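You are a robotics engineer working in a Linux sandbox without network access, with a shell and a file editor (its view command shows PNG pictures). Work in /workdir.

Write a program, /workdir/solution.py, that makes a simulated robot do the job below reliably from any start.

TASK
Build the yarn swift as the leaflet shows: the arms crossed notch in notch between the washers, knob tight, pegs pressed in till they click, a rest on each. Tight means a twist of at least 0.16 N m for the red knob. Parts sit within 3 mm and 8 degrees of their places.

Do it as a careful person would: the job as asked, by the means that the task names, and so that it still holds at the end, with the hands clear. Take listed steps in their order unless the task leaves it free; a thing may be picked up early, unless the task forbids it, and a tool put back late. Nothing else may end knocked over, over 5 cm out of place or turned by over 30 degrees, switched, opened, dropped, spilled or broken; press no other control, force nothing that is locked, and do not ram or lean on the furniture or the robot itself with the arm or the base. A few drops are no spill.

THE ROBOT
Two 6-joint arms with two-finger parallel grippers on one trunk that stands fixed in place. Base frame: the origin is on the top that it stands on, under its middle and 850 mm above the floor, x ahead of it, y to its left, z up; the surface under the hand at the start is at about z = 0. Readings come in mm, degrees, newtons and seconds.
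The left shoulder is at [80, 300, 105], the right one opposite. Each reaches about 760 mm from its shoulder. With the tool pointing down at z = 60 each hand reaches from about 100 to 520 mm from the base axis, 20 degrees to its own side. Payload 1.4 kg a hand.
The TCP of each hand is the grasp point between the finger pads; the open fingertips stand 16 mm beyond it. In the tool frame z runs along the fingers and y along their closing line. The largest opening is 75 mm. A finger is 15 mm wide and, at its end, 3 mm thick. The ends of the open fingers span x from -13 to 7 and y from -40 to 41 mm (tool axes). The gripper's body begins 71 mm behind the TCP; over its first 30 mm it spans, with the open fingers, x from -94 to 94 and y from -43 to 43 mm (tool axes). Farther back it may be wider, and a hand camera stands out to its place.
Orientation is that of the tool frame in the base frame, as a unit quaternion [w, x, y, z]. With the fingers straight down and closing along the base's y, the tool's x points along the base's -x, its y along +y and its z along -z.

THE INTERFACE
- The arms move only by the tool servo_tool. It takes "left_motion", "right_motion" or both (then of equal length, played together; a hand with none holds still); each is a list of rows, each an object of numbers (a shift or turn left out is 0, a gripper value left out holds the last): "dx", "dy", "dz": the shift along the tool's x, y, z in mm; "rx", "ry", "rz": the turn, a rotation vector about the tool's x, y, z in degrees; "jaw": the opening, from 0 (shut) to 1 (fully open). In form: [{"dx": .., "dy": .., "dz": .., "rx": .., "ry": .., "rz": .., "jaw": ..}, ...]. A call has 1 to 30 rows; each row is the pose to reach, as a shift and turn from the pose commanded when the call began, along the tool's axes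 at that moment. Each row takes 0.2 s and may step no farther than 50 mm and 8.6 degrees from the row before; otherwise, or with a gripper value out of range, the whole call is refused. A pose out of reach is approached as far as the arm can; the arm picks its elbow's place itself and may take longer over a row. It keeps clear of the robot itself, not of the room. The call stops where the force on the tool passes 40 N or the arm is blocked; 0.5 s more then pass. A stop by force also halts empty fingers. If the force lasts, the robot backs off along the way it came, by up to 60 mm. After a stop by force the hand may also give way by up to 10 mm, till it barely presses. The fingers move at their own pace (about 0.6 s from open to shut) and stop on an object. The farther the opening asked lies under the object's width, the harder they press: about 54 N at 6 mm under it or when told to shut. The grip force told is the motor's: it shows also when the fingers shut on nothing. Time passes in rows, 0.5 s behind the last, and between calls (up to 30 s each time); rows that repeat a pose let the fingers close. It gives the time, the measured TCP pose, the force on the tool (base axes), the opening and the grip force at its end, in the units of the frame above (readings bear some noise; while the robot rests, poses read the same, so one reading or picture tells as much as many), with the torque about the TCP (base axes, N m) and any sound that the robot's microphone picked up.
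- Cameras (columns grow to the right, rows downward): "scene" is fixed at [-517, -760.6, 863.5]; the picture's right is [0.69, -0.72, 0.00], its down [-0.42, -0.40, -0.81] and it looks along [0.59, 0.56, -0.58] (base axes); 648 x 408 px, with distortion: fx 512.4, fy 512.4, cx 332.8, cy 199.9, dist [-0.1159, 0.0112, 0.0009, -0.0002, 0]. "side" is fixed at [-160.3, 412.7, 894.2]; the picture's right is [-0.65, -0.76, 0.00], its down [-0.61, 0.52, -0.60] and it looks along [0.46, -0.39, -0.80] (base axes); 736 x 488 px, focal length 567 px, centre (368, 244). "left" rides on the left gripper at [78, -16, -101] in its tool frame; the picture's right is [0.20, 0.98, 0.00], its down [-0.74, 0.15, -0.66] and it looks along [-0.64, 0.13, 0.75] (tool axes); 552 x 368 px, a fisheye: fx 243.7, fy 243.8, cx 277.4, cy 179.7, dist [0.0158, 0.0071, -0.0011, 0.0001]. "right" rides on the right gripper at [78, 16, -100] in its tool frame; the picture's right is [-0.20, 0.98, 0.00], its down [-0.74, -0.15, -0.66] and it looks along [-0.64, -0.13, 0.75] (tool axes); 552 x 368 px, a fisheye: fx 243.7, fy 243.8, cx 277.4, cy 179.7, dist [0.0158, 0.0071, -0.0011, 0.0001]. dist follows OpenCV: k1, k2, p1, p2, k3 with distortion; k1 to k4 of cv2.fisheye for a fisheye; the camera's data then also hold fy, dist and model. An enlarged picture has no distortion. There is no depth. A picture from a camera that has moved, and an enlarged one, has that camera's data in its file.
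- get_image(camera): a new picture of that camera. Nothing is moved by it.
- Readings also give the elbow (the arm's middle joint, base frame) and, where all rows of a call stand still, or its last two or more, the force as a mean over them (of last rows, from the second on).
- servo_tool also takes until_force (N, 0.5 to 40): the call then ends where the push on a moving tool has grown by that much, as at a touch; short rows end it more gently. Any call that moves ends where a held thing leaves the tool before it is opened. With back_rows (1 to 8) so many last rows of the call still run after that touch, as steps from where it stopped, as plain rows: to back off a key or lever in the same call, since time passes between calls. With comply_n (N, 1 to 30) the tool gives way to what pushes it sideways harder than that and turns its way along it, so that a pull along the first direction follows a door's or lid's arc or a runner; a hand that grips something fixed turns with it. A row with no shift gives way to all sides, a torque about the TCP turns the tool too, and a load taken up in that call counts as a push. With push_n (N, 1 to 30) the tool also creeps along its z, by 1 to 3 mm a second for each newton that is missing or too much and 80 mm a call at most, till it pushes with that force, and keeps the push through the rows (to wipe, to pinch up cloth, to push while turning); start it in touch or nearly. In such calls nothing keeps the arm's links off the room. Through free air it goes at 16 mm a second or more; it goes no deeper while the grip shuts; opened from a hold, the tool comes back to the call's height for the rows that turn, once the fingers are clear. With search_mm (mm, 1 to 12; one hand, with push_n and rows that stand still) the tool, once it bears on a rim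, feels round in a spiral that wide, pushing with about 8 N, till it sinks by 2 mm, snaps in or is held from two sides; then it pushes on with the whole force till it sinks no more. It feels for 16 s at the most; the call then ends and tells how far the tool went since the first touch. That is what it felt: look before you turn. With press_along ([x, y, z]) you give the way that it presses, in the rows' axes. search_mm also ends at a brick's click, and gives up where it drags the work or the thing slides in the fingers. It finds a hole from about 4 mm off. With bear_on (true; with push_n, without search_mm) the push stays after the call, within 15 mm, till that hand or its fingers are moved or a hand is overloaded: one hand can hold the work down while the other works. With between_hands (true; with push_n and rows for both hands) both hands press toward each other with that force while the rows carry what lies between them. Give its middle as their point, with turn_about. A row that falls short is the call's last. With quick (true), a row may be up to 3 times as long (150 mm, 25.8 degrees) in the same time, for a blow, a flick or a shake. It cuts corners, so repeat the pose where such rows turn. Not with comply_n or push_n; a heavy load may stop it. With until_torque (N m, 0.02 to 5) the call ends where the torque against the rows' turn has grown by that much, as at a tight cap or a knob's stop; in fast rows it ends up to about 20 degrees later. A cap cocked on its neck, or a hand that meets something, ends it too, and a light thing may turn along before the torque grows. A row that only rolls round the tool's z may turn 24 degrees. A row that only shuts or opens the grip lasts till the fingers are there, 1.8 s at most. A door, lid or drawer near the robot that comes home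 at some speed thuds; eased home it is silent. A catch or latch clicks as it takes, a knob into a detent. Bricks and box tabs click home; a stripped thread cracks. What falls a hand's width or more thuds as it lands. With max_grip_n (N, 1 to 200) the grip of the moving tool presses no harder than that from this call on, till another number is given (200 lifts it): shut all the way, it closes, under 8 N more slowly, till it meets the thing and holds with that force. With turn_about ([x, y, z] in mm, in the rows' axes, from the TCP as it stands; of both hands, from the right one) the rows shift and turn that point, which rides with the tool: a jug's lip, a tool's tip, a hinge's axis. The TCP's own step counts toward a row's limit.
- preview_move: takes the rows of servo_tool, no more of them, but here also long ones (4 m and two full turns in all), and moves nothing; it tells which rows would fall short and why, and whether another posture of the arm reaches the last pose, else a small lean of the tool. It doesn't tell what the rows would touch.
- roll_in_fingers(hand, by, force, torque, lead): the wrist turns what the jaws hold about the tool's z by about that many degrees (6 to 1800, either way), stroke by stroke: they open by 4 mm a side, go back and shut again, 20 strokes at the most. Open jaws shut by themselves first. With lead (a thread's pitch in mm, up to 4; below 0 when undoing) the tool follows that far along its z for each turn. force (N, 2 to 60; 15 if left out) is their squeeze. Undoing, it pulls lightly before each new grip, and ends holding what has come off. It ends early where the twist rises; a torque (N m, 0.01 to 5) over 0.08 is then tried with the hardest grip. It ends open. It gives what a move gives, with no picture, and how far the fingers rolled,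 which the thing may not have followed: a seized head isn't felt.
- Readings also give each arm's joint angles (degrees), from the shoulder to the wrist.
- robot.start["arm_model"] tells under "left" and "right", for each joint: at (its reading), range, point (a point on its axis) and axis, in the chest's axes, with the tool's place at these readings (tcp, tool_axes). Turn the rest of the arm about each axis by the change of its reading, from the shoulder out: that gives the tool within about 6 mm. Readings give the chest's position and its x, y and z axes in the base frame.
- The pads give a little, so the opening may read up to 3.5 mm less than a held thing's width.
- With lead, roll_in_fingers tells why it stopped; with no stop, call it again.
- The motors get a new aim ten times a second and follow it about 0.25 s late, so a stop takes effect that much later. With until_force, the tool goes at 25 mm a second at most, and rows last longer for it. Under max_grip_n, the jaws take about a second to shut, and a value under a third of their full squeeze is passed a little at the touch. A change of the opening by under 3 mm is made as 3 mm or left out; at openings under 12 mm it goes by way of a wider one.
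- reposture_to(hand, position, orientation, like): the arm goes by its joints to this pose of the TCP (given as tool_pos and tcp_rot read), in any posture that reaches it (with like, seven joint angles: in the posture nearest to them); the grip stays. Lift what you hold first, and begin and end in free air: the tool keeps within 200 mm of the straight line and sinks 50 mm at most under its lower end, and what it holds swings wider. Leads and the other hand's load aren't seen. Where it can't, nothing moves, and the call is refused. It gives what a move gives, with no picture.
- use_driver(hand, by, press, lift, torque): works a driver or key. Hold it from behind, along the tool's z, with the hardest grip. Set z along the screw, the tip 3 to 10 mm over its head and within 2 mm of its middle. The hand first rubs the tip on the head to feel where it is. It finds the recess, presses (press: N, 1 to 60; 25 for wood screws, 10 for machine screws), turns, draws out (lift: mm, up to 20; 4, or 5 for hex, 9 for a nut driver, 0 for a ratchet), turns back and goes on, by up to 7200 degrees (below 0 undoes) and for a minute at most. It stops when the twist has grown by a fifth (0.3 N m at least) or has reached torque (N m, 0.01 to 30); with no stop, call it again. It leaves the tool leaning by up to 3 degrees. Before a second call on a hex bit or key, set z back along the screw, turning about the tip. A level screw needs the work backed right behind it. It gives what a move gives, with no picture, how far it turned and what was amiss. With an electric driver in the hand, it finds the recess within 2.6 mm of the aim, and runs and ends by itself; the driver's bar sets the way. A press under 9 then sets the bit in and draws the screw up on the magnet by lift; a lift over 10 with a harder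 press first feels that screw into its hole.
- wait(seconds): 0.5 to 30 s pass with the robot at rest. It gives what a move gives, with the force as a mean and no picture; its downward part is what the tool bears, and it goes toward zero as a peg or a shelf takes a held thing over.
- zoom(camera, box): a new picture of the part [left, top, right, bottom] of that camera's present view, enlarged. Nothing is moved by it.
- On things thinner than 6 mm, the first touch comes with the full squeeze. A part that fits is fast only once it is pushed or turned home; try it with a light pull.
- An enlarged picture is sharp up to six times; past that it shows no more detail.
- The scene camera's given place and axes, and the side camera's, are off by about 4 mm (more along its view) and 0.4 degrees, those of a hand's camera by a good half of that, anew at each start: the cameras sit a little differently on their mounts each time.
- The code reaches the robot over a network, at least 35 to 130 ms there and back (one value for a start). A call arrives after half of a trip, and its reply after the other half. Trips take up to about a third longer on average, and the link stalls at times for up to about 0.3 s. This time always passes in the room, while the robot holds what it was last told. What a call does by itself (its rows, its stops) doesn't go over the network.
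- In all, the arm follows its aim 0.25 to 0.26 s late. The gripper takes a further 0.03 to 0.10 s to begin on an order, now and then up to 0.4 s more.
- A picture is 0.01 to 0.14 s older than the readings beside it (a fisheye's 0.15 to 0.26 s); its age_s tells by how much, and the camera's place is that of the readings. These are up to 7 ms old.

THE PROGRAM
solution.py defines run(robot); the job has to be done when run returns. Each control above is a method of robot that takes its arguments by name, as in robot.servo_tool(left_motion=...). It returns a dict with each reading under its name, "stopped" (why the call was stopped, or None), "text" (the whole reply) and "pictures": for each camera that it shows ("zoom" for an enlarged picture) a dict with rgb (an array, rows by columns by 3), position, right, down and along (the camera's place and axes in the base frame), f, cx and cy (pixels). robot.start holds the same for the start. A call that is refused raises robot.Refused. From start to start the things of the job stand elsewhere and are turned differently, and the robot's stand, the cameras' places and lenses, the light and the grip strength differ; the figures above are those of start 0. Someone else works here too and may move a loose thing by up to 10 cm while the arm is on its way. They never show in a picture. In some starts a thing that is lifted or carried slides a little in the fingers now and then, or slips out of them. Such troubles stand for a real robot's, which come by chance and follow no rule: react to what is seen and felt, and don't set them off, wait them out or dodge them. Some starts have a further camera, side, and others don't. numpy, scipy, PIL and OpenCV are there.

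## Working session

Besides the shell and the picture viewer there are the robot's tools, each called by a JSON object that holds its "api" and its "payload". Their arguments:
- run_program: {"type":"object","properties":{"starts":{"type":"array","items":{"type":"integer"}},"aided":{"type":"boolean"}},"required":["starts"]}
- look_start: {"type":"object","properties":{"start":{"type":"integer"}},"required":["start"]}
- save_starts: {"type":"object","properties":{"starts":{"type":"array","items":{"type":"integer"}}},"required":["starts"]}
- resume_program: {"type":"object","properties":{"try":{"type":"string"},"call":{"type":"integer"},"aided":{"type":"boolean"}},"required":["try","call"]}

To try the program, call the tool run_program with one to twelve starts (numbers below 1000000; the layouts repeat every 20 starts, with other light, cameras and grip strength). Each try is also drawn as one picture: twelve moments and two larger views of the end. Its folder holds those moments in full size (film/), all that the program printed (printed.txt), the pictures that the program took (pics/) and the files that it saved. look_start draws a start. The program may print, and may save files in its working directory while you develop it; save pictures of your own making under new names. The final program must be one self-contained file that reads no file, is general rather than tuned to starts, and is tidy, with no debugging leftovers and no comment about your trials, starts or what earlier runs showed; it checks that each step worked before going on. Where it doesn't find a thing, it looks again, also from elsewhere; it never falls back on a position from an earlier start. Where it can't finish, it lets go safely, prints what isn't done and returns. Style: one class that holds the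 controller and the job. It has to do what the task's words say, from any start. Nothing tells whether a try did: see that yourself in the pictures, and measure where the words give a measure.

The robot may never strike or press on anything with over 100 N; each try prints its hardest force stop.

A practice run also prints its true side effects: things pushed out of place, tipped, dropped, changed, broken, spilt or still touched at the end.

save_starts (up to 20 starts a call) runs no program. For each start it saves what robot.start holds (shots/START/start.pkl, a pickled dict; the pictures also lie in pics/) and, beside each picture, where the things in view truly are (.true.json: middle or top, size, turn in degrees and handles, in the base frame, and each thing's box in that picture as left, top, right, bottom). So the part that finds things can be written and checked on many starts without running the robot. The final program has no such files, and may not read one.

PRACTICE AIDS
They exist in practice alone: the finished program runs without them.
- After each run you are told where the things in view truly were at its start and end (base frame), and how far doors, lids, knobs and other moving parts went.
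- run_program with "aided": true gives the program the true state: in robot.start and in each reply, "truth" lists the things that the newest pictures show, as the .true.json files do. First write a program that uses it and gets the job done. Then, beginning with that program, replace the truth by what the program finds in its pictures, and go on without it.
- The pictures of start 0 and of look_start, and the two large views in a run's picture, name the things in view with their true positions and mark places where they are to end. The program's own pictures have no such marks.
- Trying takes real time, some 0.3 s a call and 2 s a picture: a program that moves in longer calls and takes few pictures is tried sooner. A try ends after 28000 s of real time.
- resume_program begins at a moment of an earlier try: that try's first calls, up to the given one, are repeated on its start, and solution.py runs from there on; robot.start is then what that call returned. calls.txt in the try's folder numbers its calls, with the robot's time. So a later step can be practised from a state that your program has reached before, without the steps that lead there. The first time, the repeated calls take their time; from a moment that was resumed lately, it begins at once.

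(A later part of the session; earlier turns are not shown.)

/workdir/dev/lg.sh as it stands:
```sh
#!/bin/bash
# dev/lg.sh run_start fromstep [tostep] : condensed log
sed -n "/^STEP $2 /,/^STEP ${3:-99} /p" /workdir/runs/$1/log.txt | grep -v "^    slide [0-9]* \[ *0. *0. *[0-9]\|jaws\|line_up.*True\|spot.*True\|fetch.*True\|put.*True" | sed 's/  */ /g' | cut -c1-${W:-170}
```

{"api": "run_program", "payload": {"starts": [20,22,23,28,29,30,31,32,33,35], "aided": true}}

```text
start 20: the program ran to its end; ended at 1109 s after 523 calls; force stops 0; side effects: none; picture: runs/029_start20/film.png
truly, at the start (base frame, mm): swift base middle [285.0, -20.0, 50.0], turned 0.0 degrees; dark swift arm middle [320.0, 285.0, 17.0], turned -90.0 degrees; nylon washer middle [251.0, 373.0, 13.0], turned -90.0 degrees; yarn rest middle [265.0, -226.0, 16.0], turned -90.0 degrees; yarn rest middle [265.0, -290.0, 16.0], turned -90.0 degrees; pale swift arm middle [395.0, 285.0, 17.0], turned -90.0 degrees; nylon washer middle [254.0, 288.0, 13.0], turned -18.0 degrees; yarn rest middle [265.0, -354.0, 16.0], turned -90.0 degrees; yarn rest middle [258.0, -409.0, 16.0], turned -15.0 degrees; swift peg middle [345.0, -226.0, 67.0], turned -90.0 degrees; swift peg middle [345.0, -290.0, 67.0], turned -90.0 degrees; swift peg middle [345.0, -354.0, 67.0], turned -90.0 degrees; swift peg middle [345.0, -418.0, 67.0], turned -90.0 degrees; red knob middle [235.0, 195.0, 20.0], turned -90.0 degrees; peg board middle [305.0, -322.0, 14.0], turned -90.0 degrees; arm board middle [305.0, 285.0, 4.0], turned -90.0 degrees
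truly, at the end (base frame, mm): swift base middle [242.0, -64.0, 50.0], turned -1.0 degrees; dark swift arm middle [242.0, -64.0, 68.0], turned 127.0 degrees; nylon washer middle [242.0, -64.0, 82.0], turned 102.0 degrees; yarn rest middle [265.0, -226.0, 16.0], turned -90.0 degrees; yarn rest middle [265.0, -290.0, 16.0], turned -90.0 degrees; pale swift arm middle [242.0, -64.0, 68.0], turned -144.0 degrees; nylon washer middle [242.0, -64.0, 55.0], turned -31.0 degrees; yarn rest middle [265.0, -354.0, 16.0], turned -90.0 degrees; yarn rest middle [258.0, -409.0, 16.0], turned -15.0 degrees; swift peg middle [470.0, -275.0, 7.0], turned 145.0 degrees; swift peg middle [175.0, 26.0, 117.0], turned -148.0 degrees; swift peg middle [333.0, 0.0, 116.0], turned 138.0 degrees; swift peg middle [310.0, -154.0, 116.0], turned 66.0 degrees; red knob middle [242.0, -64.0, 98.0], turned -144.0 degrees; arm board middle [305.0, 285.0, 4.0], turned -90.0 degrees; peg board middle [305.0, -322.0, 14.0], turned -90.0 degrees
truly, parts that move: label printer power switch turns from -7 (shut) to 7 (open) degrees: -7 at the start, -7 to -7 on the way, -7 at the end; eyelet press ram slides from 0 (shut) to 22 (open) mm: -0 at the start, -0 to -0 on the way, -0 at the end; work table second drawer slides from 0 (shut) to 296 (open) mm: 0 at the start, 0 to 0 on the way, 0 at the end; eyelet press lever turns from 0 (shut) to 50 (open) degrees: -0 at the start, -0 to -0 on the way, -0 at the end
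Stopped: the step "peg" keeps failing. Not done: peg, rest, rest, rest, rest.
calls 523 steps 15 real 1964

start 22: the program ran to its end; ended at 894 s after 445 calls; force stops 0; side effects: none; picture: runs/029_start22/film.png
truly, at the start (base frame, mm): swift base middle [285.0, -20.0, 50.0], turned 0.0 degrees; dark swift arm middle [305.0, 289.0, 17.0], turned -90.0 degrees; nylon washer middle [235.0, 375.0, 13.0], turned -90.0 degrees; yarn rest middle [265.0, -226.0, 16.0], turned -90.0 degrees; yarn rest middle [265.0, -290.0, 16.0], turned -90.0 degrees; pale swift arm middle [395.0, 285.0, 17.0], turned -90.0 degrees; nylon washer middle [247.0, 277.0, 13.0], turned 148.0 degrees; yarn rest middle [265.0, -354.0, 16.0], turned -90.0 degrees; yarn rest middle [275.0, -418.0, 16.0], turned -94.0 degrees; swift peg middle [345.0, -226.0, 67.0], turned -90.0 degrees; swift peg middle [345.0, -290.0, 67.0], turned -90.0 degrees; swift peg middle [345.0, -354.0, 67.0], turned -90.0 degrees; swift peg middle [345.0, -418.0, 67.0], turned -90.0 degrees; red knob middle [235.0, 195.0, 20.0], turned -90.0 degrees; peg board middle [305.0, -322.0, 14.0], turned -90.0 degrees; arm board middle [305.0, 285.0, 4.0], turned -90.0 degrees
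truly, at the end (base frame, mm): swift base middle [202.0, -123.0, 50.0], turned 0.0 degrees; dark swift arm middle [202.0, -123.0, 68.0], turned 178.0 degrees; nylon washer middle [202.0, -123.0, 82.0], turned 65.0 degrees; yarn rest middle [265.0, -226.0, 16.0], turned -90.0 degrees; yarn rest middle [265.0, -290.0, 16.0], turned -90.0 degrees; pale swift arm middle [202.0, -123.0, 68.0], turned -93.0 degrees; nylon washer middle [201.0, -124.0, 55.0], turned -66.0 degrees; yarn rest middle [265.0, -354.0, 16.0], turned -90.0 degrees; yarn rest middle [275.0, -418.0, 16.0], turned -94.0 degrees; swift peg middle [314.0, -126.0, 116.0], turned 67.0 degrees; swift peg middle [90.0, -120.0, 116.0], turned -103.0 degrees; swift peg middle [208.0, -10.0, 115.0], turned -171.0 degrees; swift peg middle [449.0, -288.0, 7.0], turned -127.0 degrees; red knob middle [202.0, -123.0, 98.0], turned -142.0 degrees; peg board middle [305.0, -322.0, 14.0], turned -90.0 degrees; arm board middle [305.0, 285.0, 4.0], turned -90.0 degrees
truly, parts that move: label printer power switch turns from -7 (shut) to 7 (open) degrees: -7 at the start, -7 to -7 on the way, -7 at the end; eyelet press ram slides from 0 (shut) to 22 (open) mm: -0 at the start, -0 to -0 on the way, -0 at the end; work table second drawer slides from 0 (shut) to 296 (open) mm: 0 at the start, 0 to 0 on the way, 0 at the end; eyelet press lever turns from 0 (shut) to 50 (open) degrees: -0 at the start, -0 to -0 on the way, -0 at the end
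Stopped: the base is not to be seen. Not done: peg, rest, rest, rest, rest.
calls 445 steps 10 real 1704

start 23: the program ran to its end; ended at 625 s after 323 calls; force stops 0; side effects: none; picture: runs/029_start23/film.png
truly, at the start (base frame, mm): swift base middle [280.0, -25.0, 50.0], turned -2.0 degrees; dark swift arm middle [320.0, 285.0, 17.0], turned -90.0 degrees; nylon washer middle [235.0, 360.0, 13.0], turned 119.0 degrees; yarn rest middle [268.0, -224.0, 16.0], turned -93.0 degrees; yarn rest middle [264.0, -288.0, 16.0], turned -93.0 degrees; pale swift arm middle [395.0, 285.0, 17.0], turned -90.0 degrees; nylon washer middle [235.0, 285.0, 13.0], turned -90.0 degrees; yarn rest middle [261.0, -352.0, 16.0], turned -93.0 degrees; yarn rest middle [257.0, -416.0, 16.0], turned -93.0 degrees; swift peg middle [348.0, -229.0, 67.0], turned -93.0 degrees; swift peg middle [344.0, -293.0, 67.0], turned -93.0 degrees; swift peg middle [340.0, -357.0, 67.0], turned -93.0 degrees; swift peg middle [337.0, -421.0, 67.0], turned -93.0 degrees; red knob middle [235.0, 195.0, 20.0], turned -90.0 degrees; peg board middle [302.0, -323.0, 14.0], turned -93.0 degrees; arm board middle [305.0, 285.0, 4.0], turned -90.0 degrees
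truly, at the end (base frame, mm): swift base middle [232.0, -138.0, 55.0], turned -6.0 degrees; dark swift arm middle [231.0, -137.0, 73.0], turned -25.0 degrees; nylon washer middle [231.0, -136.0, 86.0], turned 81.0 degrees; yarn rest middle [268.0, -224.0, 16.0], turned -93.0 degrees; yarn rest middle [264.0, -288.0, 16.0], turned -93.0 degrees; pale swift arm middle [231.0, -137.0, 73.0], turned 66.0 degrees; nylon washer middle [233.0, -138.0, 59.0], turned -168.0 degrees; yarn rest middle [261.0, -352.0, 16.0], turned -93.0 degrees; yarn rest middle [257.0, -416.0, 16.0], turned -93.0 degrees; swift peg middle [348.0, -229.0, 67.0], turned -93.0 degrees; swift peg middle [395.0, -305.0, 22.0], turned -119.0 degrees; swift peg middle [340.0, -357.0, 67.0], turned -93.0 degrees; swift peg middle [337.0, -421.0, 67.0], turned -93.0 degrees; red knob middle [231.0, -135.0, 103.0], turned -147.0 degrees; peg board middle [302.0, -323.0, 14.0], turned -93.0 degrees; arm board middle [305.0, 285.0, 4.0], turned -90.0 degrees
truly, parts that move: label printer power switch turns from -7 (shut) to 7 (open) degrees: -7 at the start, -7 to -7 on the way, -7 at the end; eyelet press ram slides from 0 (shut) to 22 (open) mm: -0 at the start, -0 to -0 on the way, -0 at the end
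Stopped: the peg is out of reach. Not done: peg, peg, peg, peg, rest, rest, rest, rest.
calls 323 steps 8 real 1176

start 28: the program ran to its end; ended at 1314 s after 643 calls; force stops 0; side effects: none; picture: runs/029_start28/film.png
truly, at the start (base frame, mm): swift base middle [276.0, -35.0, 50.0], turned -3.0 degrees; dark swift arm middle [320.0, 285.0, 17.0], turned -90.0 degrees; nylon washer middle [235.0, 375.0, 13.0], turned -90.0 degrees; yarn rest middle [265.0, -226.0, 16.0], turned -90.0 degrees; yarn rest middle [265.0, -290.0, 16.0], turned -90.0 degrees; pale swift arm middle [395.0, 285.0, 17.0], turned -90.0 degrees; nylon washer middle [250.0, 274.0, 13.0], turned -161.0 degrees; yarn rest middle [265.0, -354.0, 16.0], turned -90.0 degrees; yarn rest middle [265.0, -418.0, 16.0], turned -90.0 degrees; swift peg middle [345.0, -226.0, 67.0], turned -90.0 degrees; swift peg middle [345.0, -290.0, 67.0], turned -90.0 degrees; swift peg middle [345.0, -354.0, 67.0], turned -90.0 degrees; swift peg middle [345.0, -418.0, 67.0], turned -90.0 degrees; red knob middle [235.0, 195.0, 20.0], turned -90.0 degrees; peg board middle [305.0, -322.0, 14.0], turned -90.0 degrees; arm board middle [305.0, 285.0, 4.0], turned -90.0 degrees
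truly, at the end (base frame, mm): swift base middle [276.0, -35.0, 50.0], turned -3.0 degrees; dark swift arm middle [277.0, -35.0, 68.0], turned 172.0 degrees; nylon washer middle [276.0, -35.0, 82.0], turned 66.0 degrees; yarn rest middle [263.0, -146.0, 84.0], turned -33.0 degrees; yarn rest middle [388.0, -51.0, 85.0], turned -55.0 degrees; pale swift arm middle [277.0, -35.0, 68.0], turned -97.0 degrees; yarn rest middle [166.0, -19.0, 85.0], turned 32.0 degrees; yarn rest middle [291.0, 77.0, 86.0], turned -4.0 degrees; swift peg middle [291.0, 77.0, 117.0], turned 160.0 degrees; swift peg middle [166.0, -18.0, 116.0], turned -119.0 degrees; swift peg middle [388.0, -51.0, 116.0], turned 87.0 degrees; swift peg middle [263.0, -147.0, 115.0], turned 20.0 degrees; red knob middle [276.0, -35.0, 98.0], turned -141.0 degrees; arm board middle [305.0, 285.0, 4.0], turned -90.0 degrees; peg board middle [305.0, -322.0, 14.0], turned -90.0 degrees; ball of yarn middle [280.0, 530.0, 30.0], turned 90.0 degrees
truly, parts that move: eyelet press ram slides from 0 (shut) to 22 (open) mm: -0 at the start, -0 to -0 on the way, -0 at the end; work table second drawer slides from 0 (shut) to 296 (open) mm: 0 at the start, 0 to 0 on the way, 0 at the end; eyelet press lever turns from 0 (shut) to 50 (open) degrees: -0 at the start, -0 to -0 on the way, -0 at the end
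calls 643 steps 14 real 2339

start 29: the program ran to its end; ended at 1443 s after 669 calls; force stops 0; side effects: none; picture: runs/029_start29/film.png
truly, at the start (base frame, mm): swift base middle [285.0, -20.0, 50.0], turned 0.0 degrees; dark swift arm middle [320.0, 285.0, 17.0], turned -90.0 degrees; nylon washer middle [235.0, 375.0, 13.0], turned -90.0 degrees; yarn rest middle [249.0, -231.0, 16.0], turned -88.0 degrees; yarn rest middle [251.0, -295.0, 16.0], turned -88.0 degrees; pale swift arm middle [395.0, 285.0, 17.0], turned -90.0 degrees; nylon washer middle [235.0, 285.0, 13.0], turned -90.0 degrees; yarn rest middle [254.0, -358.0, 16.0], turned -88.0 degrees; yarn rest middle [256.0, -422.0, 16.0], turned -88.0 degrees; swift peg middle [329.0, -227.0, 67.0], turned -88.0 degrees; swift peg middle [331.0, -291.0, 67.0], turned -88.0 degrees; swift peg middle [334.0, -355.0, 67.0], turned -88.0 degrees; swift peg middle [336.0, -419.0, 67.0], turned -88.0 degrees; red knob middle [235.0, 195.0, 20.0], turned -90.0 degrees; arm board middle [305.0, 285.0, 4.0], turned -90.0 degrees; peg board middle [292.0, -325.0, 14.0], turned -88.0 degrees
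truly, at the end (base frame, mm): swift base middle [285.0, -20.0, 50.0], turned 0.0 degrees; dark swift arm middle [285.0, -20.0, 68.0], turned 155.0 degrees; nylon washer middle [286.0, -20.0, 82.0], turned 57.0 degrees; yarn rest middle [249.0, -229.0, 16.0], turned -89.0 degrees; yarn rest middle [251.0, -295.0, 16.0], turned -88.0 degrees; pale swift arm middle [286.0, -20.0, 68.0], turned -115.0 degrees; nylon washer middle [285.0, -20.0, 55.0], turned 169.0 degrees; yarn rest middle [254.0, -359.0, 16.0], turned -88.0 degrees; yarn rest middle [256.0, -423.0, 16.0], turned -88.0 degrees; swift peg middle [267.0, -257.0, 15.0], turned -64.0 degrees; swift peg middle [187.0, 27.0, 116.0], turned -121.0 degrees; swift peg middle [279.0, -357.0, 31.0], turned -88.0 degrees; swift peg middle [238.0, -124.0, 115.0], turned 3.0 degrees; red knob middle [285.0, -20.0, 98.0], turned -142.0 degrees; peg board middle [292.0, -325.0, 14.0], turned -88.0 degrees; arm board middle [305.0, 285.0, 4.0], turned -90.0 degrees
truly, parts that move: eyelet press ram slides from 0 (shut) to 22 (open) mm: -0 at the start, -0 to -0 on the way, -0 at the end; work table second drawer slides from 0 (shut) to 296 (open) mm: 0 at the start, 0 to 0 on the way, 0 at the end; eyelet press lever turns from 0 (shut) to 50 (open) degrees: -0 at the start, -0 to -0 on the way, -0 at the end
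Stopped: the peg is out of reach. Not done: peg, peg, rest, rest, rest, rest.
calls 669 steps 12 real 2610

start 30: the program ran to its end; ended at 1244 s after 611 calls; force stops 0; side effects: none; picture: runs/029_start30/film.png
truly, at the start (base frame, mm): swift base middle [270.0, -30.0, 50.0], turned 7.0 degrees; dark swift arm middle [320.0, 285.0, 17.0], turned -90.0 degrees; nylon washer middle [251.0, 347.0, 13.0], turned -2.0 degrees; yarn rest middle [265.0, -226.0, 16.0], turned -90.0 degrees; yarn rest middle [265.0, -290.0, 16.0], turned -90.0 degrees; pale swift arm middle [395.0, 285.0, 17.0], turned -90.0 degrees; nylon washer middle [235.0, 285.0, 13.0], turned -90.0 degrees; yarn rest middle [265.0, -354.0, 16.0], turned -90.0 degrees; yarn rest middle [265.0, -418.0, 16.0], turned -90.0 degrees; swift peg middle [345.0, -226.0, 67.0], turned -90.0 degrees; swift peg middle [345.0, -290.0, 67.0], turned -90.0 degrees; swift peg middle [345.0, -354.0, 67.0], turned -90.0 degrees; swift peg middle [345.0, -418.0, 67.0], turned -90.0 degrees; red knob middle [235.0, 195.0, 20.0], turned -90.0 degrees; peg board middle [305.0, -322.0, 14.0], turned -90.0 degrees; arm board middle [305.0, 285.0, 4.0], turned -90.0 degrees
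truly, at the end (base frame, mm): swift base middle [272.0, -30.0, 50.0], turned 6.0 degrees; dark swift arm middle [272.0, -31.0, 68.0], turned -112.0 degrees; nylon washer middle [272.0, -30.0, 81.0], turned -120.0 degrees; yarn rest middle [378.0, -71.0, 84.0], turned 21.0 degrees; yarn rest middle [313.0, 74.0, 85.0], turned 26.0 degrees; pale swift arm middle [272.0, -30.0, 68.0], turned -21.0 degrees; nylon washer middle [272.0, -30.0, 55.0], turned -18.0 degrees; yarn rest middle [231.0, -135.0, 85.0], turned 24.0 degrees; yarn rest middle [168.0, 11.0, 86.0], turned 4.0 degrees; swift peg middle [378.0, -71.0, 115.0], turned 62.0 degrees; swift peg middle [231.0, -135.0, 116.0], turned -21.0 degrees; swift peg middle [168.0, 10.0, 116.0], turned -113.0 degrees; swift peg middle [313.0, 74.0, 116.0], turned -176.0 degrees; red knob middle [272.0, -30.0, 98.0], turned -145.0 degrees; peg board middle [305.0, -322.0, 14.0], turned -90.0 degrees; arm board middle [305.0, 285.0, 4.0], turned -90.0 degrees
truly, parts that move: label printer power switch turns from -7 (shut) to 7 (open) degrees: -7 at the start, -7 to -7 on the way, -7 at the end; eyelet press ram slides from 0 (shut) to 22 (open) mm: -0 at the start, -0 to -0 on the way, -0 at the end; work table second drawer slides from 0 (shut) to 296 (open) mm: 0 at the start, 0 to 0 on the way, 0 at the end; eyelet press lever turns from 0 (shut) to 50 (open) degrees: -0 at the start, -0 to -0 on the way, -0 at the end; parcel scale tare button slides from 0 (shut) to 2 (open) mm: -0 at the start, -0 to -0 on the way, -0 at the end
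calls 611 steps 14 real 2358

start 31: the program ran to its end; ended at 1609 s after 792 calls; force stops 0; side effects: none; picture: runs/029_start31/film.png
truly, at the start (base frame, mm): swift base middle [279.0, -22.0, 50.0], turned -3.0 degrees; dark swift arm middle [320.0, 285.0, 17.0], turned -90.0 degrees; nylon washer middle [252.0, 370.0, 13.0], turned -22.0 degrees; yarn rest middle [257.0, -234.0, 16.0], turned -87.0 degrees; yarn rest middle [261.0, -298.0, 16.0], turned -87.0 degrees; pale swift arm middle [395.0, 285.0, 17.0], turned -90.0 degrees; nylon washer middle [235.0, 285.0, 13.0], turned -90.0 degrees; yarn rest middle [264.0, -362.0, 16.0], turned -87.0 degrees; yarn rest middle [268.0, -426.0, 16.0], turned -87.0 degrees; swift peg middle [337.0, -230.0, 67.0], turned -87.0 degrees; swift peg middle [341.0, -294.0, 67.0], turned -87.0 degrees; swift peg middle [344.0, -358.0, 67.0], turned -87.0 degrees; swift peg middle [348.0, -422.0, 67.0], turned -87.0 degrees; red knob middle [235.0, 195.0, 20.0], turned -90.0 degrees; arm board middle [305.0, 285.0, 4.0], turned -90.0 degrees; peg board middle [303.0, -328.0, 14.0], turned -87.0 degrees
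truly, at the end (base frame, mm): swift base middle [279.0, -22.0, 50.0], turned -3.0 degrees; dark swift arm middle [279.0, -22.0, 68.0], turned 168.0 degrees; nylon washer middle [279.0, -22.0, 81.0], turned 157.0 degrees; yarn rest middle [259.0, -132.0, 84.0], turned -59.0 degrees; yarn rest middle [389.0, -45.0, 85.0], turned 54.0 degrees; pale swift arm middle [279.0, -22.0, 68.0], turned -101.0 degrees; nylon washer middle [279.0, -21.0, 55.0], turned -39.0 degrees; yarn rest middle [169.0, 1.0, 85.0], turned 34.0 degrees; yarn rest middle [300.0, 88.0, 86.0], turned 15.0 degrees; swift peg middle [389.0, -45.0, 116.0], turned 77.0 degrees; swift peg middle [170.0, 0.0, 116.0], turned -45.0 degrees; swift peg middle [300.0, 88.0, 117.0], turned 171.0 degrees; swift peg middle [258.0, -133.0, 115.0], turned 14.0 degrees; red knob middle [279.0, -22.0, 98.0], turned 169.0 degrees; peg board middle [303.0, -328.0, 14.0], turned -87.0 degrees; arm board middle [305.0, 285.0, 4.0], turned -90.0 degrees
truly, parts that move: eyelet press ram slides from 0 (shut) to 22 (open) mm: -0 at the start, -0 to -0 on the way, -0 at the end; work table second drawer slides from 0 (shut) to 296 (open) mm: 0 at the start, 0 to 0 on the way, 0 at the end; eyelet press lever turns from 0 (shut) to 50 (open) degrees: -0 at the start, -0 to -0 on the way, -0 at the end
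Stopped: no loose rest is to be seen. Not done: rest.
calls 792 steps 19 real 2932

start 32: the program ran to its end; ended at 1937 s after 893 calls; force stops 0; side effects: none; picture: runs/029_start32/film.png
truly, at the start (base frame, mm): swift base middle [273.0, -29.0, 50.0], turned 0.0 degrees; dark swift arm middle [320.0, 285.0, 17.0], turned -90.0 degrees; nylon washer middle [239.0, 366.0, 13.0], turned 127.0 degrees; yarn rest middle [265.0, -226.0, 16.0], turned -90.0 degrees; yarn rest middle [265.0, -290.0, 16.0], turned -90.0 degrees; pale swift arm middle [395.0, 285.0, 17.0], turned -90.0 degrees; nylon washer middle [235.0, 285.0, 13.0], turned -90.0 degrees; yarn rest middle [265.0, -354.0, 16.0], turned -90.0 degrees; yarn rest middle [265.0, -418.0, 16.0], turned -90.0 degrees; swift peg middle [345.0, -226.0, 67.0], turned -90.0 degrees; swift peg middle [345.0, -290.0, 67.0], turned -90.0 degrees; swift peg middle [345.0, -354.0, 67.0], turned -90.0 degrees; swift peg middle [345.0, -418.0, 67.0], turned -90.0 degrees; red knob middle [248.0, 198.0, 20.0], turned -116.0 degrees; peg board middle [305.0, -322.0, 14.0], turned -90.0 degrees; arm board middle [305.0, 285.0, 4.0], turned -90.0 degrees
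truly, at the end (base frame, mm): swift base middle [273.0, -29.0, 50.0], turned 0.0 degrees; dark swift arm middle [274.0, -29.0, 68.0], turned 132.0 degrees; nylon washer middle [273.0, -29.0, 82.0], turned -105.0 degrees; yarn rest middle [265.0, -226.0, 16.0], turned -90.0 degrees; yarn rest middle [265.0, -291.0, 16.0], turned -89.0 degrees; pale swift arm middle [274.0, -29.0, 68.0], turned -136.0 degrees; nylon washer middle [273.0, -28.0, 55.0], turned -25.0 degrees; yarn rest middle [265.0, -355.0, 16.0], turned -90.0 degrees; yarn rest middle [265.0, -419.0, 16.0], turned -90.0 degrees; swift peg middle [270.0, -255.0, 15.0], turned -69.0 degrees; swift peg middle [198.0, 54.0, 116.0], turned -148.0 degrees; swift peg middle [356.0, 50.0, 115.0], turned 157.0 degrees; swift peg middle [350.0, -113.0, 116.0], turned 61.0 degrees; red knob middle [273.0, -29.0, 98.0], turned -158.0 degrees; arm board middle [305.0, 285.0, 4.0], turned -90.0 degrees; peg board middle [305.0, -323.0, 14.0], turned -90.0 degrees
truly, parts that move: eyelet press ram slides from 0 (shut) to 22 (open) mm: -0 at the start, -0 to -0 on the way, -0 at the end; work table second drawer slides from 0 (shut) to 296 (open) mm: 0 at the start, 0 to 0 on the way, 0 at the end; eyelet press lever turns from 0 (shut) to 50 (open) degrees: -0 at the start, -0 to -0 on the way, -0 at the end; parcel scale tare button slides from 0 (shut) to 2 (open) mm: -0 at the start, -0 to -0 on the way, -0 at the end
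Stopped: the peg is out of reach. Not done: peg, rest, rest, rest, rest.
calls 893 steps 17 real 3520

start 33: the program ran to its end; ended at 1288 s after 635 calls; force stops 0; side effects: none; picture: runs/029_start33/film.png
truly, at the start (base frame, mm): swift base middle [285.0, -20.0, 50.0], turned 0.0 degrees; dark swift arm middle [320.0, 285.0, 17.0], turned -90.0 degrees; nylon washer middle [244.0, 334.0, 13.0], turned 96.0 degrees; yarn rest middle [265.0, -226.0, 16.0], turned -90.0 degrees; yarn rest middle [265.0, -290.0, 16.0], turned -90.0 degrees; pale swift arm middle [395.0, 285.0, 17.0], turned -90.0 degrees; nylon washer middle [235.0, 285.0, 13.0], turned -90.0 degrees; yarn rest middle [265.0, -354.0, 16.0], turned -90.0 degrees; yarn rest middle [265.0, -418.0, 16.0], turned -90.0 degrees; swift peg middle [345.0, -226.0, 67.0], turned -90.0 degrees; swift peg middle [345.0, -290.0, 67.0], turned -90.0 degrees; swift peg middle [345.0, -354.0, 67.0], turned -90.0 degrees; swift peg middle [345.0, -418.0, 67.0], turned -90.0 degrees; red knob middle [235.0, 195.0, 20.0], turned -90.0 degrees; peg board middle [305.0, -322.0, 14.0], turned -90.0 degrees; arm board middle [305.0, 285.0, 4.0], turned -90.0 degrees
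truly, at the end (base frame, mm): swift base middle [285.0, -20.0, 50.0], turned 0.0 degrees; dark swift arm middle [285.0, -20.0, 68.0], turned 169.0 degrees; nylon washer middle [285.0, -20.0, 81.0], turned -89.0 degrees; yarn rest middle [267.0, -132.0, 84.0], turned -60.0 degrees; yarn rest middle [396.0, -41.0, 85.0], turned -1.0 degrees; pale swift arm middle [285.0, -20.0, 68.0], turned -100.0 degrees; nylon washer middle [285.0, -19.0, 55.0], turned -42.0 degrees; yarn rest middle [176.0, 1.0, 85.0], turned 36.0 degrees; yarn rest middle [305.0, 90.0, 86.0], turned 22.0 degrees; swift peg middle [304.0, 90.0, 117.0], turned 158.0 degrees; swift peg middle [175.0, 1.0, 116.0], turned -121.0 degrees; swift peg middle [396.0, -42.0, 116.0], turned 90.0 degrees; swift peg middle [266.0, -132.0, 115.0], turned 13.0 degrees; red knob middle [285.0, -20.0, 98.0], turned -140.0 degrees; arm board middle [305.0, 285.0, 4.0], turned -90.0 degrees; peg board middle [305.0, -322.0, 14.0], turned -90.0 degrees
truly, parts that move: eyelet press ram slides from 0 (shut) to 22 (open) mm: -0 at the start, -0 to -0 on the way, -0 at the end; work table second drawer slides from 0 (shut) to 296 (open) mm: 0 at the start, 0 to 0 on the way, 0 at the end; eyelet press lever turns from 0 (shut) to 50 (open) degrees: -0 at the start, -0 to -0 on the way, -0 at the end
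calls 635 steps 14 real 2360

start 35: the program ran to its end; ended at 2267 s after 968 calls; force stops 0; side effects: none; picture: runs/029_start35/film.png
truly, at the start (base frame, mm): swift base middle [283.0, -34.0, 50.0], turned 1.0 degrees; dark swift arm middle [320.0, 285.0, 17.0], turned -90.0 degrees; nylon washer middle [231.0, 332.0, 13.0], turned -5.0 degrees; yarn rest middle [262.0, -226.0, 16.0], turned -89.0 degrees; yarn rest middle [263.0, -290.0, 16.0], turned -89.0 degrees; pale swift arm middle [395.0, 285.0, 17.0], turned -90.0 degrees; nylon washer middle [235.0, 285.0, 13.0], turned -90.0 degrees; yarn rest middle [264.0, -354.0, 16.0], turned -89.0 degrees; yarn rest middle [265.0, -418.0, 16.0], turned -89.0 degrees; swift peg middle [342.0, -225.0, 67.0], turned -89.0 degrees; swift peg middle [343.0, -289.0, 67.0], turned -89.0 degrees; swift peg middle [344.0, -353.0, 67.0], turned -89.0 degrees; swift peg middle [345.0, -417.0, 67.0], turned -89.0 degrees; red knob middle [235.0, 195.0, 20.0], turned -90.0 degrees; peg board middle [304.0, -322.0, 14.0], turned -89.0 degrees; arm board middle [305.0, 285.0, 4.0], turned -90.0 degrees
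truly, at the end (base frame, mm): swift base middle [284.0, -34.0, 50.0], turned 1.0 degrees; dark swift arm middle [284.0, -35.0, 68.0], turned -123.0 degrees; nylon washer middle [232.0, 332.0, 13.0], turned -4.0 degrees; yarn rest middle [262.0, -226.0, 16.0], turned -89.0 degrees; yarn rest middle [263.0, -290.0, 16.0], turned -89.0 degrees; pale swift arm middle [404.0, 274.0, 17.0], turned -90.0 degrees; nylon washer middle [284.0, -35.0, 55.0], turned -101.0 degrees; yarn rest middle [264.0, -354.0, 16.0], turned -89.0 degrees; yarn rest middle [265.0, -418.0, 16.0], turned -89.0 degrees; swift peg middle [342.0, -225.0, 67.0], turned -89.0 degrees; swift peg middle [343.0, -289.0, 67.0], turned -89.0 degrees; swift peg middle [344.0, -353.0, 67.0], turned -89.0 degrees; swift peg middle [345.0, -417.0, 67.0], turned -89.0 degrees; red knob middle [235.0, 195.0, 20.0], turned -90.0 degrees; arm board middle [305.0, 285.0, 4.0], turned -90.0 degrees; peg board middle [304.0, -322.0, 14.0], turned -89.0 degrees
truly, parts that move: label printer power switch turns from -7 (shut) to 7 (open) degrees: -7 at the start, -7 to -7 on the way, -7 at the end; eyelet press ram slides from 0 (shut) to 22 (open) mm: -0 at the start, -0 to -0 on the way, -0 at the end
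Stopped: the step "pale arm" keeps failing. Not done: pale arm, washer, knob, tighten, peg, peg, peg, peg, rest, rest, rest, rest.
calls 968 steps 8 real 4337
```

```bash
cd /workdir; python3 dev/sum.py 029 | cut -c1-760
```

```text
start20 |0was wig 61s |1dar wig wig wig insert85F wig wig wig 120s |2pal wig 147s |3was 53s |4kno wig 45s |5tig 189s |6peg ten6.1 @10 52s |7peg T60 ten5.6 @16 86s |8peg T30 T75 ten5.9 @10 93s |9peg T30 T60 ten3.4 insert465F put467F put 112s |10peg T-15 spot488F fetch488F 23s |11peg spot498F fetch498F 19s |12peg spot506F fetch506F 17s |13peg spot514F fetch514F 18s |14peg spot522F fetch522F REMAINING ['peg', 'rest', 'rest', 'rest', 'rest']  tw 0.39,0.65
start22 |0was wig 66s |1dar 46s |2pal 52s |3was 46s |4kno wig wig wig insert156F wig 81s |5tig 186s |6peg ten5.0 @19 56s |7peg T60 ten4.8 @22 78s |8peg T60 T45 ten5.0 @19 93s |9peg T90 ten3.8 insert409F spot411F spot414F spot417F spot420F spot423F spot426F spot429F spot432F spot435F put REMAINING ['peg', 'rest', 'rest', 'rest', 'rest']  tw 0.4,0.63
start23 |0was wig wig wig insert44F wig 96s |1dar 48s |2pal wig 64s |3was wig 51s |4kno 38s |5tig 178s |6peg ten3.6 insert288F spot290F spot293F fin put296F put 88s |7peg spot314F T90 spot316F T-60 spot318F T-60 spot320F T-60 spot322F T-60 REMAINING ['peg', 'peg', 'peg', 'peg', 'rest', 're tw 0.33,0.63
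start28 |0was wig 71s |1dar wig wig 81s |2pal wig wig wig insert123F wig wig 134s |3was 47s |4kno 44s |5tig 198s |6peg ten5.4 @13 72s |7peg T75 ten1.6 insert360F ten5.4 @13 106s |8peg T90 ten5.3 @16 75s |9peg T90 ten4.5 @16 87s |10res 69s |11res T-30 93s |12res T60 97s |13res REMAINING [] t 1314.3 tw 0.39,0.38
start29 |0was 60s |1dar wig wig wig insert79F wig wig wig insert103F wig wig 195s |2pal wig wig wig insert159F wig wig wig insert182F wig wig wig insert202F wig wig wig insert225F wig wig wig insert245F wig wig wig insert265F put265F put 342s |3pal wig wig 82s |4was 52s |5kno wig 48s |6tig 183s |7peg ten5.7 @13 44s |8peg T75 line_up500F line_up504F line_up508F line_up512F line_up518F line_up526F put526F put 138s |9peg spot538F T30 spot540F T30 spot542F T30 spot544F T30 spot546F T30 spot560F spot563F spot566F spot569F spot572F fin put575F put 108s |10peg T60 T60 T-30 ten5.7 @16 117s |11peg T75 T75 T75 T75 T75 REMAINING ['peg', 'peg', 'rest', 'rest', 'rest', ' tw 0.39,0.47
start30 |0was wig 69s |1dar 56s |2pal wig wig wig 80s |3was wig 57s |4kno 41s |5tig 191s |6peg ten6.4 @16 98s |7peg T60 ten4.1 insert342F ten4.9 @19 125s |8peg T60 T45 ten6.4 @10 85s |9peg T30 T60 ten4.3 insert458F ten5.3 @19 138s |10res 52s |11res 67s |12res T60 78s |13res T60 REMAINING [] t 1243.5 tw 0.37,0.35
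start31 |0was wig 68s |1dar wig wig wig insert79F 98s |2pal wig wig wig insert128F wig wig wig insert147F 153s |3was 49s |4kno 38s |5tig 180s |6peg ten0.0 insert332F ten-2.0 insert343F ten5.6 @13 114s |7peg T60 ten5.2 @16 77s |8peg T30 T60 ten6.2 @16 96s |9peg T30 T75 ten2.8 insert503F ten3.5 insert514F ten6.0 @13 160s |10res line_up538F fetch538F 11s |11res 55s |12res T-30 85s |13res T60 87s |14res spot677F confirm705F 120s |15res spot707F fetch707F 9s |16res spot737F fetch737F 66s |17res spot759F fetch759F 50s |18res REMAINING ['rest'] t 1609.2 tw 0.24,0.32,0.33,0.37
start32 |0was wig 67s |1dar wig wig wig 72s |2pal wig wig wig insert111F 98s |3was 46s |4kno line_up160F fetch160F 10s |5kno wig wig wig insert186F wig 85s |6tig 184s |7peg ten0.0 insert339F ten0.0 insert375F ten6.6 @13 289s |8peg T60 ten0.0 insert476F ten0.0 insert512F ten0.0 insert548F ten0.0 insert584F ten0.0 insert620F ten0.0 insert656F put656F put 587s |9peg line_up700F fetch700F 80s |10peg line_up732F fetch732F 78s |11peg ten0.0 insert781F ten5.6 @13 138s |12peg T60 T45 ten5.7 @16 84s |13peg T60 T30 spot862F fetch862F 42s |14peg spot868F fetch868F 10s |15peg spot880F fetch880F 24s |16peg REMAINING ['peg', 'rest', 'rest', 'rest', 'rest']  tw 0.29,0.3,0.33,0.37
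start33 |0was wig 65s |1dar 50s |2pal 58s |3was 46s |4kno 40s |5tig spot241F 183s |6peg ten6.0 @16 48s |7peg T60 ten5.7 @16 100s |8peg T30 T75 ten5.7 @13 109s |9peg T30 T60 ten2.9 insert416F ten5.1 @22 137s |10res 67s |11res T-30 96s |12res T60 112s |13res REMAINING [] t 1287.6 tw 0.34,0.36
start35 |0was wig 64s |1dar 47s |2pal wig wig wig insert108F wig wig wig insert129F wig wig wig insert149F wig wig wig insert172F wig wig wig insert192F wig wig wig insert213F put213F put 352s |3pal wig wig wig insert256F wig wig wig insert277F wig wig wig insert295F wig wig wig insert316F wig wig wig insert338F wig wig wig insert360F put360F put 358s |4pal wig wig wig insert402F wig wig wig insert423F wig wig wig insert446F wig wig wig insert465F wig wig wig insert488F wig wig wig insert514F put514F put 361s |5pal wig wig wig insert558F wig wig wig insert580F wig wig wig insert602F wig wig wig insert622F wig wig wig insert641F wig wig wig insert668F put668F put 362s |6pal wig wig wig insert707F wig wig wig insert727F wig wig wig insert750F wig wig w
```

```bash
cd /workdir && W=135 dev/lg.sh 029_start35 2 3 | sed -n '7,50p'; W=135 dev/lg.sh 029_start29 1 2 | sed -n '7,32p'
```

```text
 slide 84 [ 0. 0. -22.7] short -0.6 lat [-0.5 0.5] F [ 0.6 -1.2 2.8] T [0.06 0.07 0.06] w 48.4 0.1
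 travel 88 left [322.5 -9.3 126.6] yaw -15 lean 25 True err [-0. 2.2 -3.2]
 track 89 F 10 ^dar88/392y75.2(76) *pal94/205[1.3,2.0,-0.6]y-15.4(-14) bas80/207[0.7,2.6,0.7]
 settle 91 off 0.3 trim [-0.1 -0.8 -0. -0.2 0.1 0. ]
 track 92 Z 4 ^dar85/168y75.4(76) ^was100/33 *pal94/125[4.6,2.9,0.2]y-14.6(-14) bas91/226[3.0,3.8,0.5]
 settle 95 off 0.6 trim [-0.1 -0.9 -0. -0.3 0.1 -0.1]
 slide 96 [-0. 0. -6.] short -0.8 lat [-0.2 0.2] F [ 3.5 -6.2 1. ] T [ 0.06 -0.02 0.07] w 29.4 59.0
 slide 97 [-0. 0. -6.] short 0.2 lat [-0.2 0.2] F [ 3. -5.6 1.9] T [0.07 0. 0.06] w 29.4 59.4
 slide 98 [-0. 0. -4.2] short 0.1 lat [0.3 0.2] F [ 3.4 -6.7 0.3] T [ 0.04 -0.07 0.04] w 29.4 59.2
 lower 98 True 
 track 99 F 4 ^dar94/390y75.5(76) *pal98/202[3.8,2.4,1.0]y-14.4(-14) bas82/126[3.6,2.8,0.5]
 slide 100 [ 0.3 -0.1 -6. ] short 2.3 lat [-0.4 0.9] F [ 2.4 -5.2 3.1] T [0.05 0.03 0.06] w 29.4 58.3
 slide 101 [ 0.2 -0.1 -6. ] short 7.0 lat [-0.3 -0.1] F [ 1.9 -4.7 1.9] T [0.03 0.1 0.04] w 29.4 58.8
 lower 101 False 
 wiggle 102 None 
 slide 103 [ 0. -0. -6.] short 9.4 lat [0.9 0.4] F [ 1.9 -3.9 7.5] T [0.12 0.21 0.06] w 29.4 58.5
 lower 103 False 
 wiggle 104 None 
 slide 105 [ 0. -0. -6.] short 10.3 lat [0.8 0.2] F [ 1.9 -4.8 8.5] T [0.15 0.24 0.06] w 29.4 59.3
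 lower 105 False 
 wiggle 106 None 
 slide 107 [ 0. -0. -6.] short 11.7 lat [1.1 0.4] F [ 1.7 -4.7 9.6] T [0.16 0.27 0.06] w 29.4 59.1
 lower 107 False 
 insert 108 False 
 travel 109 left [322. -5. 126.7] yaw -15 lean 25 True err [-0.7 0.7 1.5]
 track 110 F 10 ^dar89/394y75.3(76) ^was100/30 *pal87/205[3.4,2.5,0.7]y-14.9(-14) bas66/214[3.9,2.5,0.3]
 settle 111 off 0.6 trim [-0.1 -0.9 -0. -0.3 0.1 -0.1]
 track 112 Z 4 ^dar88/152y75.4(76) ^was100/35 *pal96/126[4.8,3.0,0.7]y-14.5(-14) bas92/222[3.9,3.2,0.6]
 settle 115 off 0.4 trim [-0.1 -0.9 -0. -0.5 0.1 -0.2]
 slide 116 [-0. 0. -6.] short 1.0 lat [0.8 0.3] F [ 2.6 -5.7 2.2] T [ 0.03 -0.01 0.05] w 29.4 58.9
 slide 117 [-0. 0. -6.] short 2.1 lat [0.9 0. ] F [ 2.7 -6. 1.5] T [0.03 0. 0.06] w 29.4 59.3
 slide 118 [-0. 0. -6.] short -0.3 lat [0.6 0.6] F [ 2.4 -5.4 0.6] T [ 0.06 -0.01 0.05] w 29.4 58.5
 lower 118 True 
 track 119 F 4 ^dar92/393y75.4(76) *pal93/198[4.0,2.4,0.2]y-14.7(-14) bas84/152[4.4,2.0,0.6]
 slide 120 [ 0.3 -0.3 -6. ] short 1.9 lat [ 0.5 -0.3] F [ 1.8 -4.8 1. ] T [ 0.05 -0.03 0.06] w 29.4 59.3
 slide 121 [ 0.2 -0.2 -6. ] short 1.4 lat [ 0. -0.2] F [ 1.9 -3.7 2. ] T [0.02 0.04 0.06] w 29.4 59.3
 slide 122 [ 0.2 -0.2 -6. ] short 6.6 lat [-0.2 0.1] F [ 1. -3.7 6.2] T [0.16 0.18 0.06] w 29.4 58.8
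 lower 122 False 
 wiggle 123 None 
 slide 124 [ 0. -0. -6.] short 8.7 lat [-0.4 0.4] F [ 0.2 -2.2 6.9] T [0.21 0.2 0.09] w 29.4 58.9
 lower 124 False 
 wiggle 125 None 
 slide 126 [ 0. -0. -6.] short 10.2 lat [-0.1 0.3] F [ 0.4 -4.1 7.9] T [0.18 0.2 0.07] w 29.4 59.2
 lower 126 False 
 settle 52 off 0.7 trim [-0.1 0.1 -0.5 0.5 -0.3 0. ]
 track 53 Z 4 dar84/348[-2.6,2.8,-0.1]
 slide 54 [ 0. 0. -22.6] short 0.8 lat [0.5 0.4] F [-0.7 -1.3 2.2] T [0.07 0.07 0.05] w 48.4 0.1
 travel 58 left [308.5 -53. 136.1] yaw -105 lean 25 True err [-4.9 -0.8 0.9]
 track 59 F 10 *dar94/244[-1.7,1.8,0.3]y74.4(75) ^was89/119 bas70/275[-2.6,2.6,0.6]
 settle 61 off 0.6 trim [-0.1 -1. -0.4 0. -0.3 0.1]
 track 62 Z 4 *dar86/165[0.5,2.9,-0.5]y74.9(76) ^was94/139 bas86/336[0.1,4.2,0.8]
 settle 64 off 0.3 trim [-0.1 -1. -0.4 0. -0.3 0.1]
 slide 65 [-0. -0. -6.] short 1.2 lat [-0.3 0.6] F [ 3.6 -5.9 2.7] T [ 0.09 -0.03 0.04] w 29.5 59.4
 slide 66 [-0. -0. -6.] short 2.4 lat [-0.1 0.3] F [ 4.3 -5.5 1.7] T [0.06 0.05 0.04] w 29.5 59.3
 slide 67 [-0. -0. -6.] short 3.7 lat [ 0.6 -0.2] F [ 2.7 -5.5 1.5] T [0.07 0.02 0.05] w 29.5 59.2
 slide 68 [-0. -0. -1.7] short 3.8 lat [ 0.5 -0.2] F [ 2.4 -4.9 1.2] T [0.07 0.01 0.04] w 29.5 59.9
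 lower 68 True 
 slide 69 [-0. -0. -6.] short 5.0 lat [-0.3 0.6] F [ 3.6 -4.4 2.1] T [0.11 0.01 0.07] w 29.5 59.9
 slide 70 [-0. -0. -6.] short 10.8 lat [-0.2 0.8] F [ 2.9 -3.9 6.1] T [ 0.19 -0.04 0.03] w 29.5 59.4
 lower 70 False 
 wiggle 71 None 
 slide 72 [-0. 0. -6.] short 8.1 lat [ 0.9 -0.3] F [ 1. -2.4 5.1] T [ 0.16 -0.03 0.07] w 29.5 59.5
 lower 72 False 
 wiggle 73 None 
 slide 74 [-0. 0. -6.] short 7.0 lat [ 0.1 -0.6] F [ 0.3 -1.5 2.5] T [0. 0.09 0.05] w 29.5 59.2
 lower 74 False 
 wiggle 75 None 
 slide 76 [-0. 0. -6.] short 4.6 lat [ 0.5 -0.7] F [ 1.2 -1.8 1.7] T [0.02 0.07 0.02] w 29.5 59.7
 slide 77 [-0. 0. -6.] short 4.5 lat [-0.2 -0.7] F [-1. -0.4 0.9] T [0.03 0.07 0.02] w 29.5 59.4
 slide 78 [-0. 0. -6.] short 7.5 lat [-0. -0.8] F [ 0. -0.6 2.1] T [0.01 0.06 0.01] w 29.5 59.9
```

```bash
cd /workdir && W=165 dev/lg.sh 029_start23 6 7 | sed -n '7,34p'; echo; W=165 dev/lg.sh 029_start22 9 10 | grep -A14 "push" | head -16;  echo; W=165 dev/lg.sh 029_start20 9 10 | grep -A12 "push" | head -14
```

```text
 slide 271 [ 0. 0. -35.5] short 1.4 lat [-0.2 -0.1] F [1.6 1. 3.1] T [-0.06 0.02 -0.02] w 32.4 0.0
 travel 275 right [ 241.9 -140.7 177.9] yaw 73 lean 17 True err [-1.3 4.7 -0.2]
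 track 276 F 10 ^dar97/217y73.4(75) bas74/361[0.2,-1.3,0.6] *peg71/161[-3.4,2.9,-1.0]
 settle 280 off 0.4 trim [-0.4 0.5 -0.5 0.2 -0.5 -1.4]
 track 281 Z 4 ^dar93/137[0.1,-1.6,0.2]y73.3(75) bas76/204[0.9,-1.3,0.5] *peg92/93[-3.3,-0.5,1.6]
 settle 283 off 0.6 trim [-0.4 0.2 -0.2 0.1 -0.6 -1.4]
 track 284 Z 4 ^dar99/130[0.5,-1.6,0.2]y73.3(75) bas79/196[1.3,-1.3,0.5] *peg94/95[-2.8,-1.2,1.4]
 push 286 7 [-0.9 -1.4 2.1] [ 0.6 -0.4 -0.4] z 148.1 F [ 1.9 0.1 10.6] T [-0.01 0.05 -0.02] w 12.7 56.3 
 track 287 Z 4 ^dar94/167y73.4(75) bas78/370[1.1,-2.0,0.4] ^pal100/33y-16.4(-14) *peg98/91[-3.3,-1.5,1.7]
 tenon 3.6
 insert 288 False 
 travel 289 right [ 247. -141. 169.4] yaw 74 lean 16 True err [-4.5 -6.3 -4.6]
 track 290 F 10 ^dar30/122y73.4(71) bas9/328[48.1,111.0,-4.6] res100/61 *peg34/158[2.3,18.1,-5.1]
 track 290 F 45 bas11/343[48.1,111.0,-4.6]
 track 290 F 10 bas53/165[-1.9,-1.7,-4.4]
 track 290 F 6 ^dar57/107y70.6(71) ^was43/74 ^kno53/149 bas48/179[-1.9,-1.7,-4.4] ^pal29/379y-19.4(-19) res100/61 *peg28/135[2.3,18.4,-5.7]
 track 290 F 45 *peg28/132[2.3,18.4,-5.7]
 track 290 F 6 ^dar65/90y70.6(71) ^was42/75 ^kno53/152 bas47/173[-1.9,-1.7,-4.4] ^pal28/379y-19.4(-19) res100/61 peg12/31 *peg28/135[2.4,18.3,-5.7]
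 spot 290 False 
 travel 291 right [ 230. -300. 168.] yaw -0 lean 0 True err [-2.2 -0.7 -2.3]
 travel 292 left [215. 140. 168.] yaw -48 lean 0 True err [-0.4 -0.3 -0.9]
 track 293 F 10 bas47/362[-0.9,-1.7,-4.4]
 track 293 F 45 bas48/360[-0.9,-1.7,-4.4]
 track 293 F 10 bas47/361[2.0,6.0,-4.5]
 track 293 F 6 bas49/361[-0.9,-1.7,-4.4]
 spot 293 False 
 travel 294 left [230. 300. 168.] yaw -0 lean 0 True err [-0. -0.7 1.7]
 travel 295 left [275. 20. 170.] yaw -52 lean 20 True err [1.6 0.5 4.8]

 push 407 7 [ 0. 0.7 -1.3] [ 0.1 -0.4 0.3] z 149.5 F [0.7 3.4 7.7] T [-0.07 -0.03 -0.02] w 12.8 54.5 
 track 408 Z 4 ^pal100/32y-39.7(51) ^dar92/174y50.2(-40) bas82/372[-0.9,0.7,0.3] *peg87/89[0.1,2.1,-0.2]
 tenon 3.8
 insert 409 False 
 travel 410 right [ 205.4 -113.1 174.1] yaw 50 lean 18 True err [-8. -3.5 -5.5]
 track 411 F 10 ^dar35/131y50.2(-38) bas19/357[82.1,103.7,0.3] *peg43/171[13.2,19.3,-6.3]
 track 411 F 45 bas18/361[82.1,103.7,0.3]
 track 411 F 10 bas24/217[38.0,-12.0,0.5]
 track 411 F 10 bas46/112[-7.0,-3.0,0.5]
 track 411 F 6 ^dar29/127y50.2(-38) bas17/353[82.1,103.7,0.3] *peg43/171[13.2,19.3,-6.3]
 track 411 F 45 *peg45/165[13.2,19.3,-6.3]
 track 411 F 6 ^dar29/127y50.2(-38) bas17/353[82.1,103.7,0.3] *peg43/171[13.2,19.3,-6.3]
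 spot 411 False 
 travel 412 right [ 230. -300. 168.] yaw -0 lean 0 True err [-2.2 -1.7 -3. ]
 travel 413 left [275. 20. 170.] yaw -52 lean 20 True err [-0.1 -2.3 3.1]

 push 463 7 [-0.9 0. -1.9] [ 0.1 -0.2 0.5] z 148.9 F [2.6 2.7 7.3] T [ 0.01 -0.06 0.01] w 12.6 54.0 
 track 464 Z 4 ^dar100/66y-41.6(-42) *peg82/86[-1.8,1.7,1.1] bas75/375[-2.9,-0.1,0.3] ^pal91/181y48.0(48)
 tenon 3.4
 insert 465 False 
 travel 466 right [ 198. -112.2 171.7] yaw 48 lean 19 True err [-3.5 -0.8 1.5]
 track 467 F 10 *peg41/164[1.6,5.6,2.1] bas17/356[40.1,43.9,0.3] ^pal29/126y48.0(47)
 track 467 F 45 bas66/324[-3.3,-1.0,0.6]
 track 467 F 6 ^dar99/317y-44.0(-43) ^was78/53 ^kno81/66 ^peg75/199 ^peg81/204 *peg41/164[1.5,5.5,1.5] bas69/325[-2.8,-0.6,0.5] ^pal80/125y46.2(47)
 track 467 F 45 *peg41/164[1.5,5.5,1.5]
 track 467 F 6 ^dar99/317y-44.0(-43) ^was78/53 ^kno80/66 ^peg74/200 ^peg81/204 *peg41/164[1.5,5.5,1.5] bas68/325[-2.7,-0.5,0.5] ^pal80/126y46.2(47)
 put 467 False 
 travel 468 right [ 337.9 -230. 151.9] yaw 28 lean 16 True err [-1.2 -3.1 2.5]
 settle 471 off 0.2 trim [-0. 1.2 -1.2 0.1 -0.4 -1.2]
```

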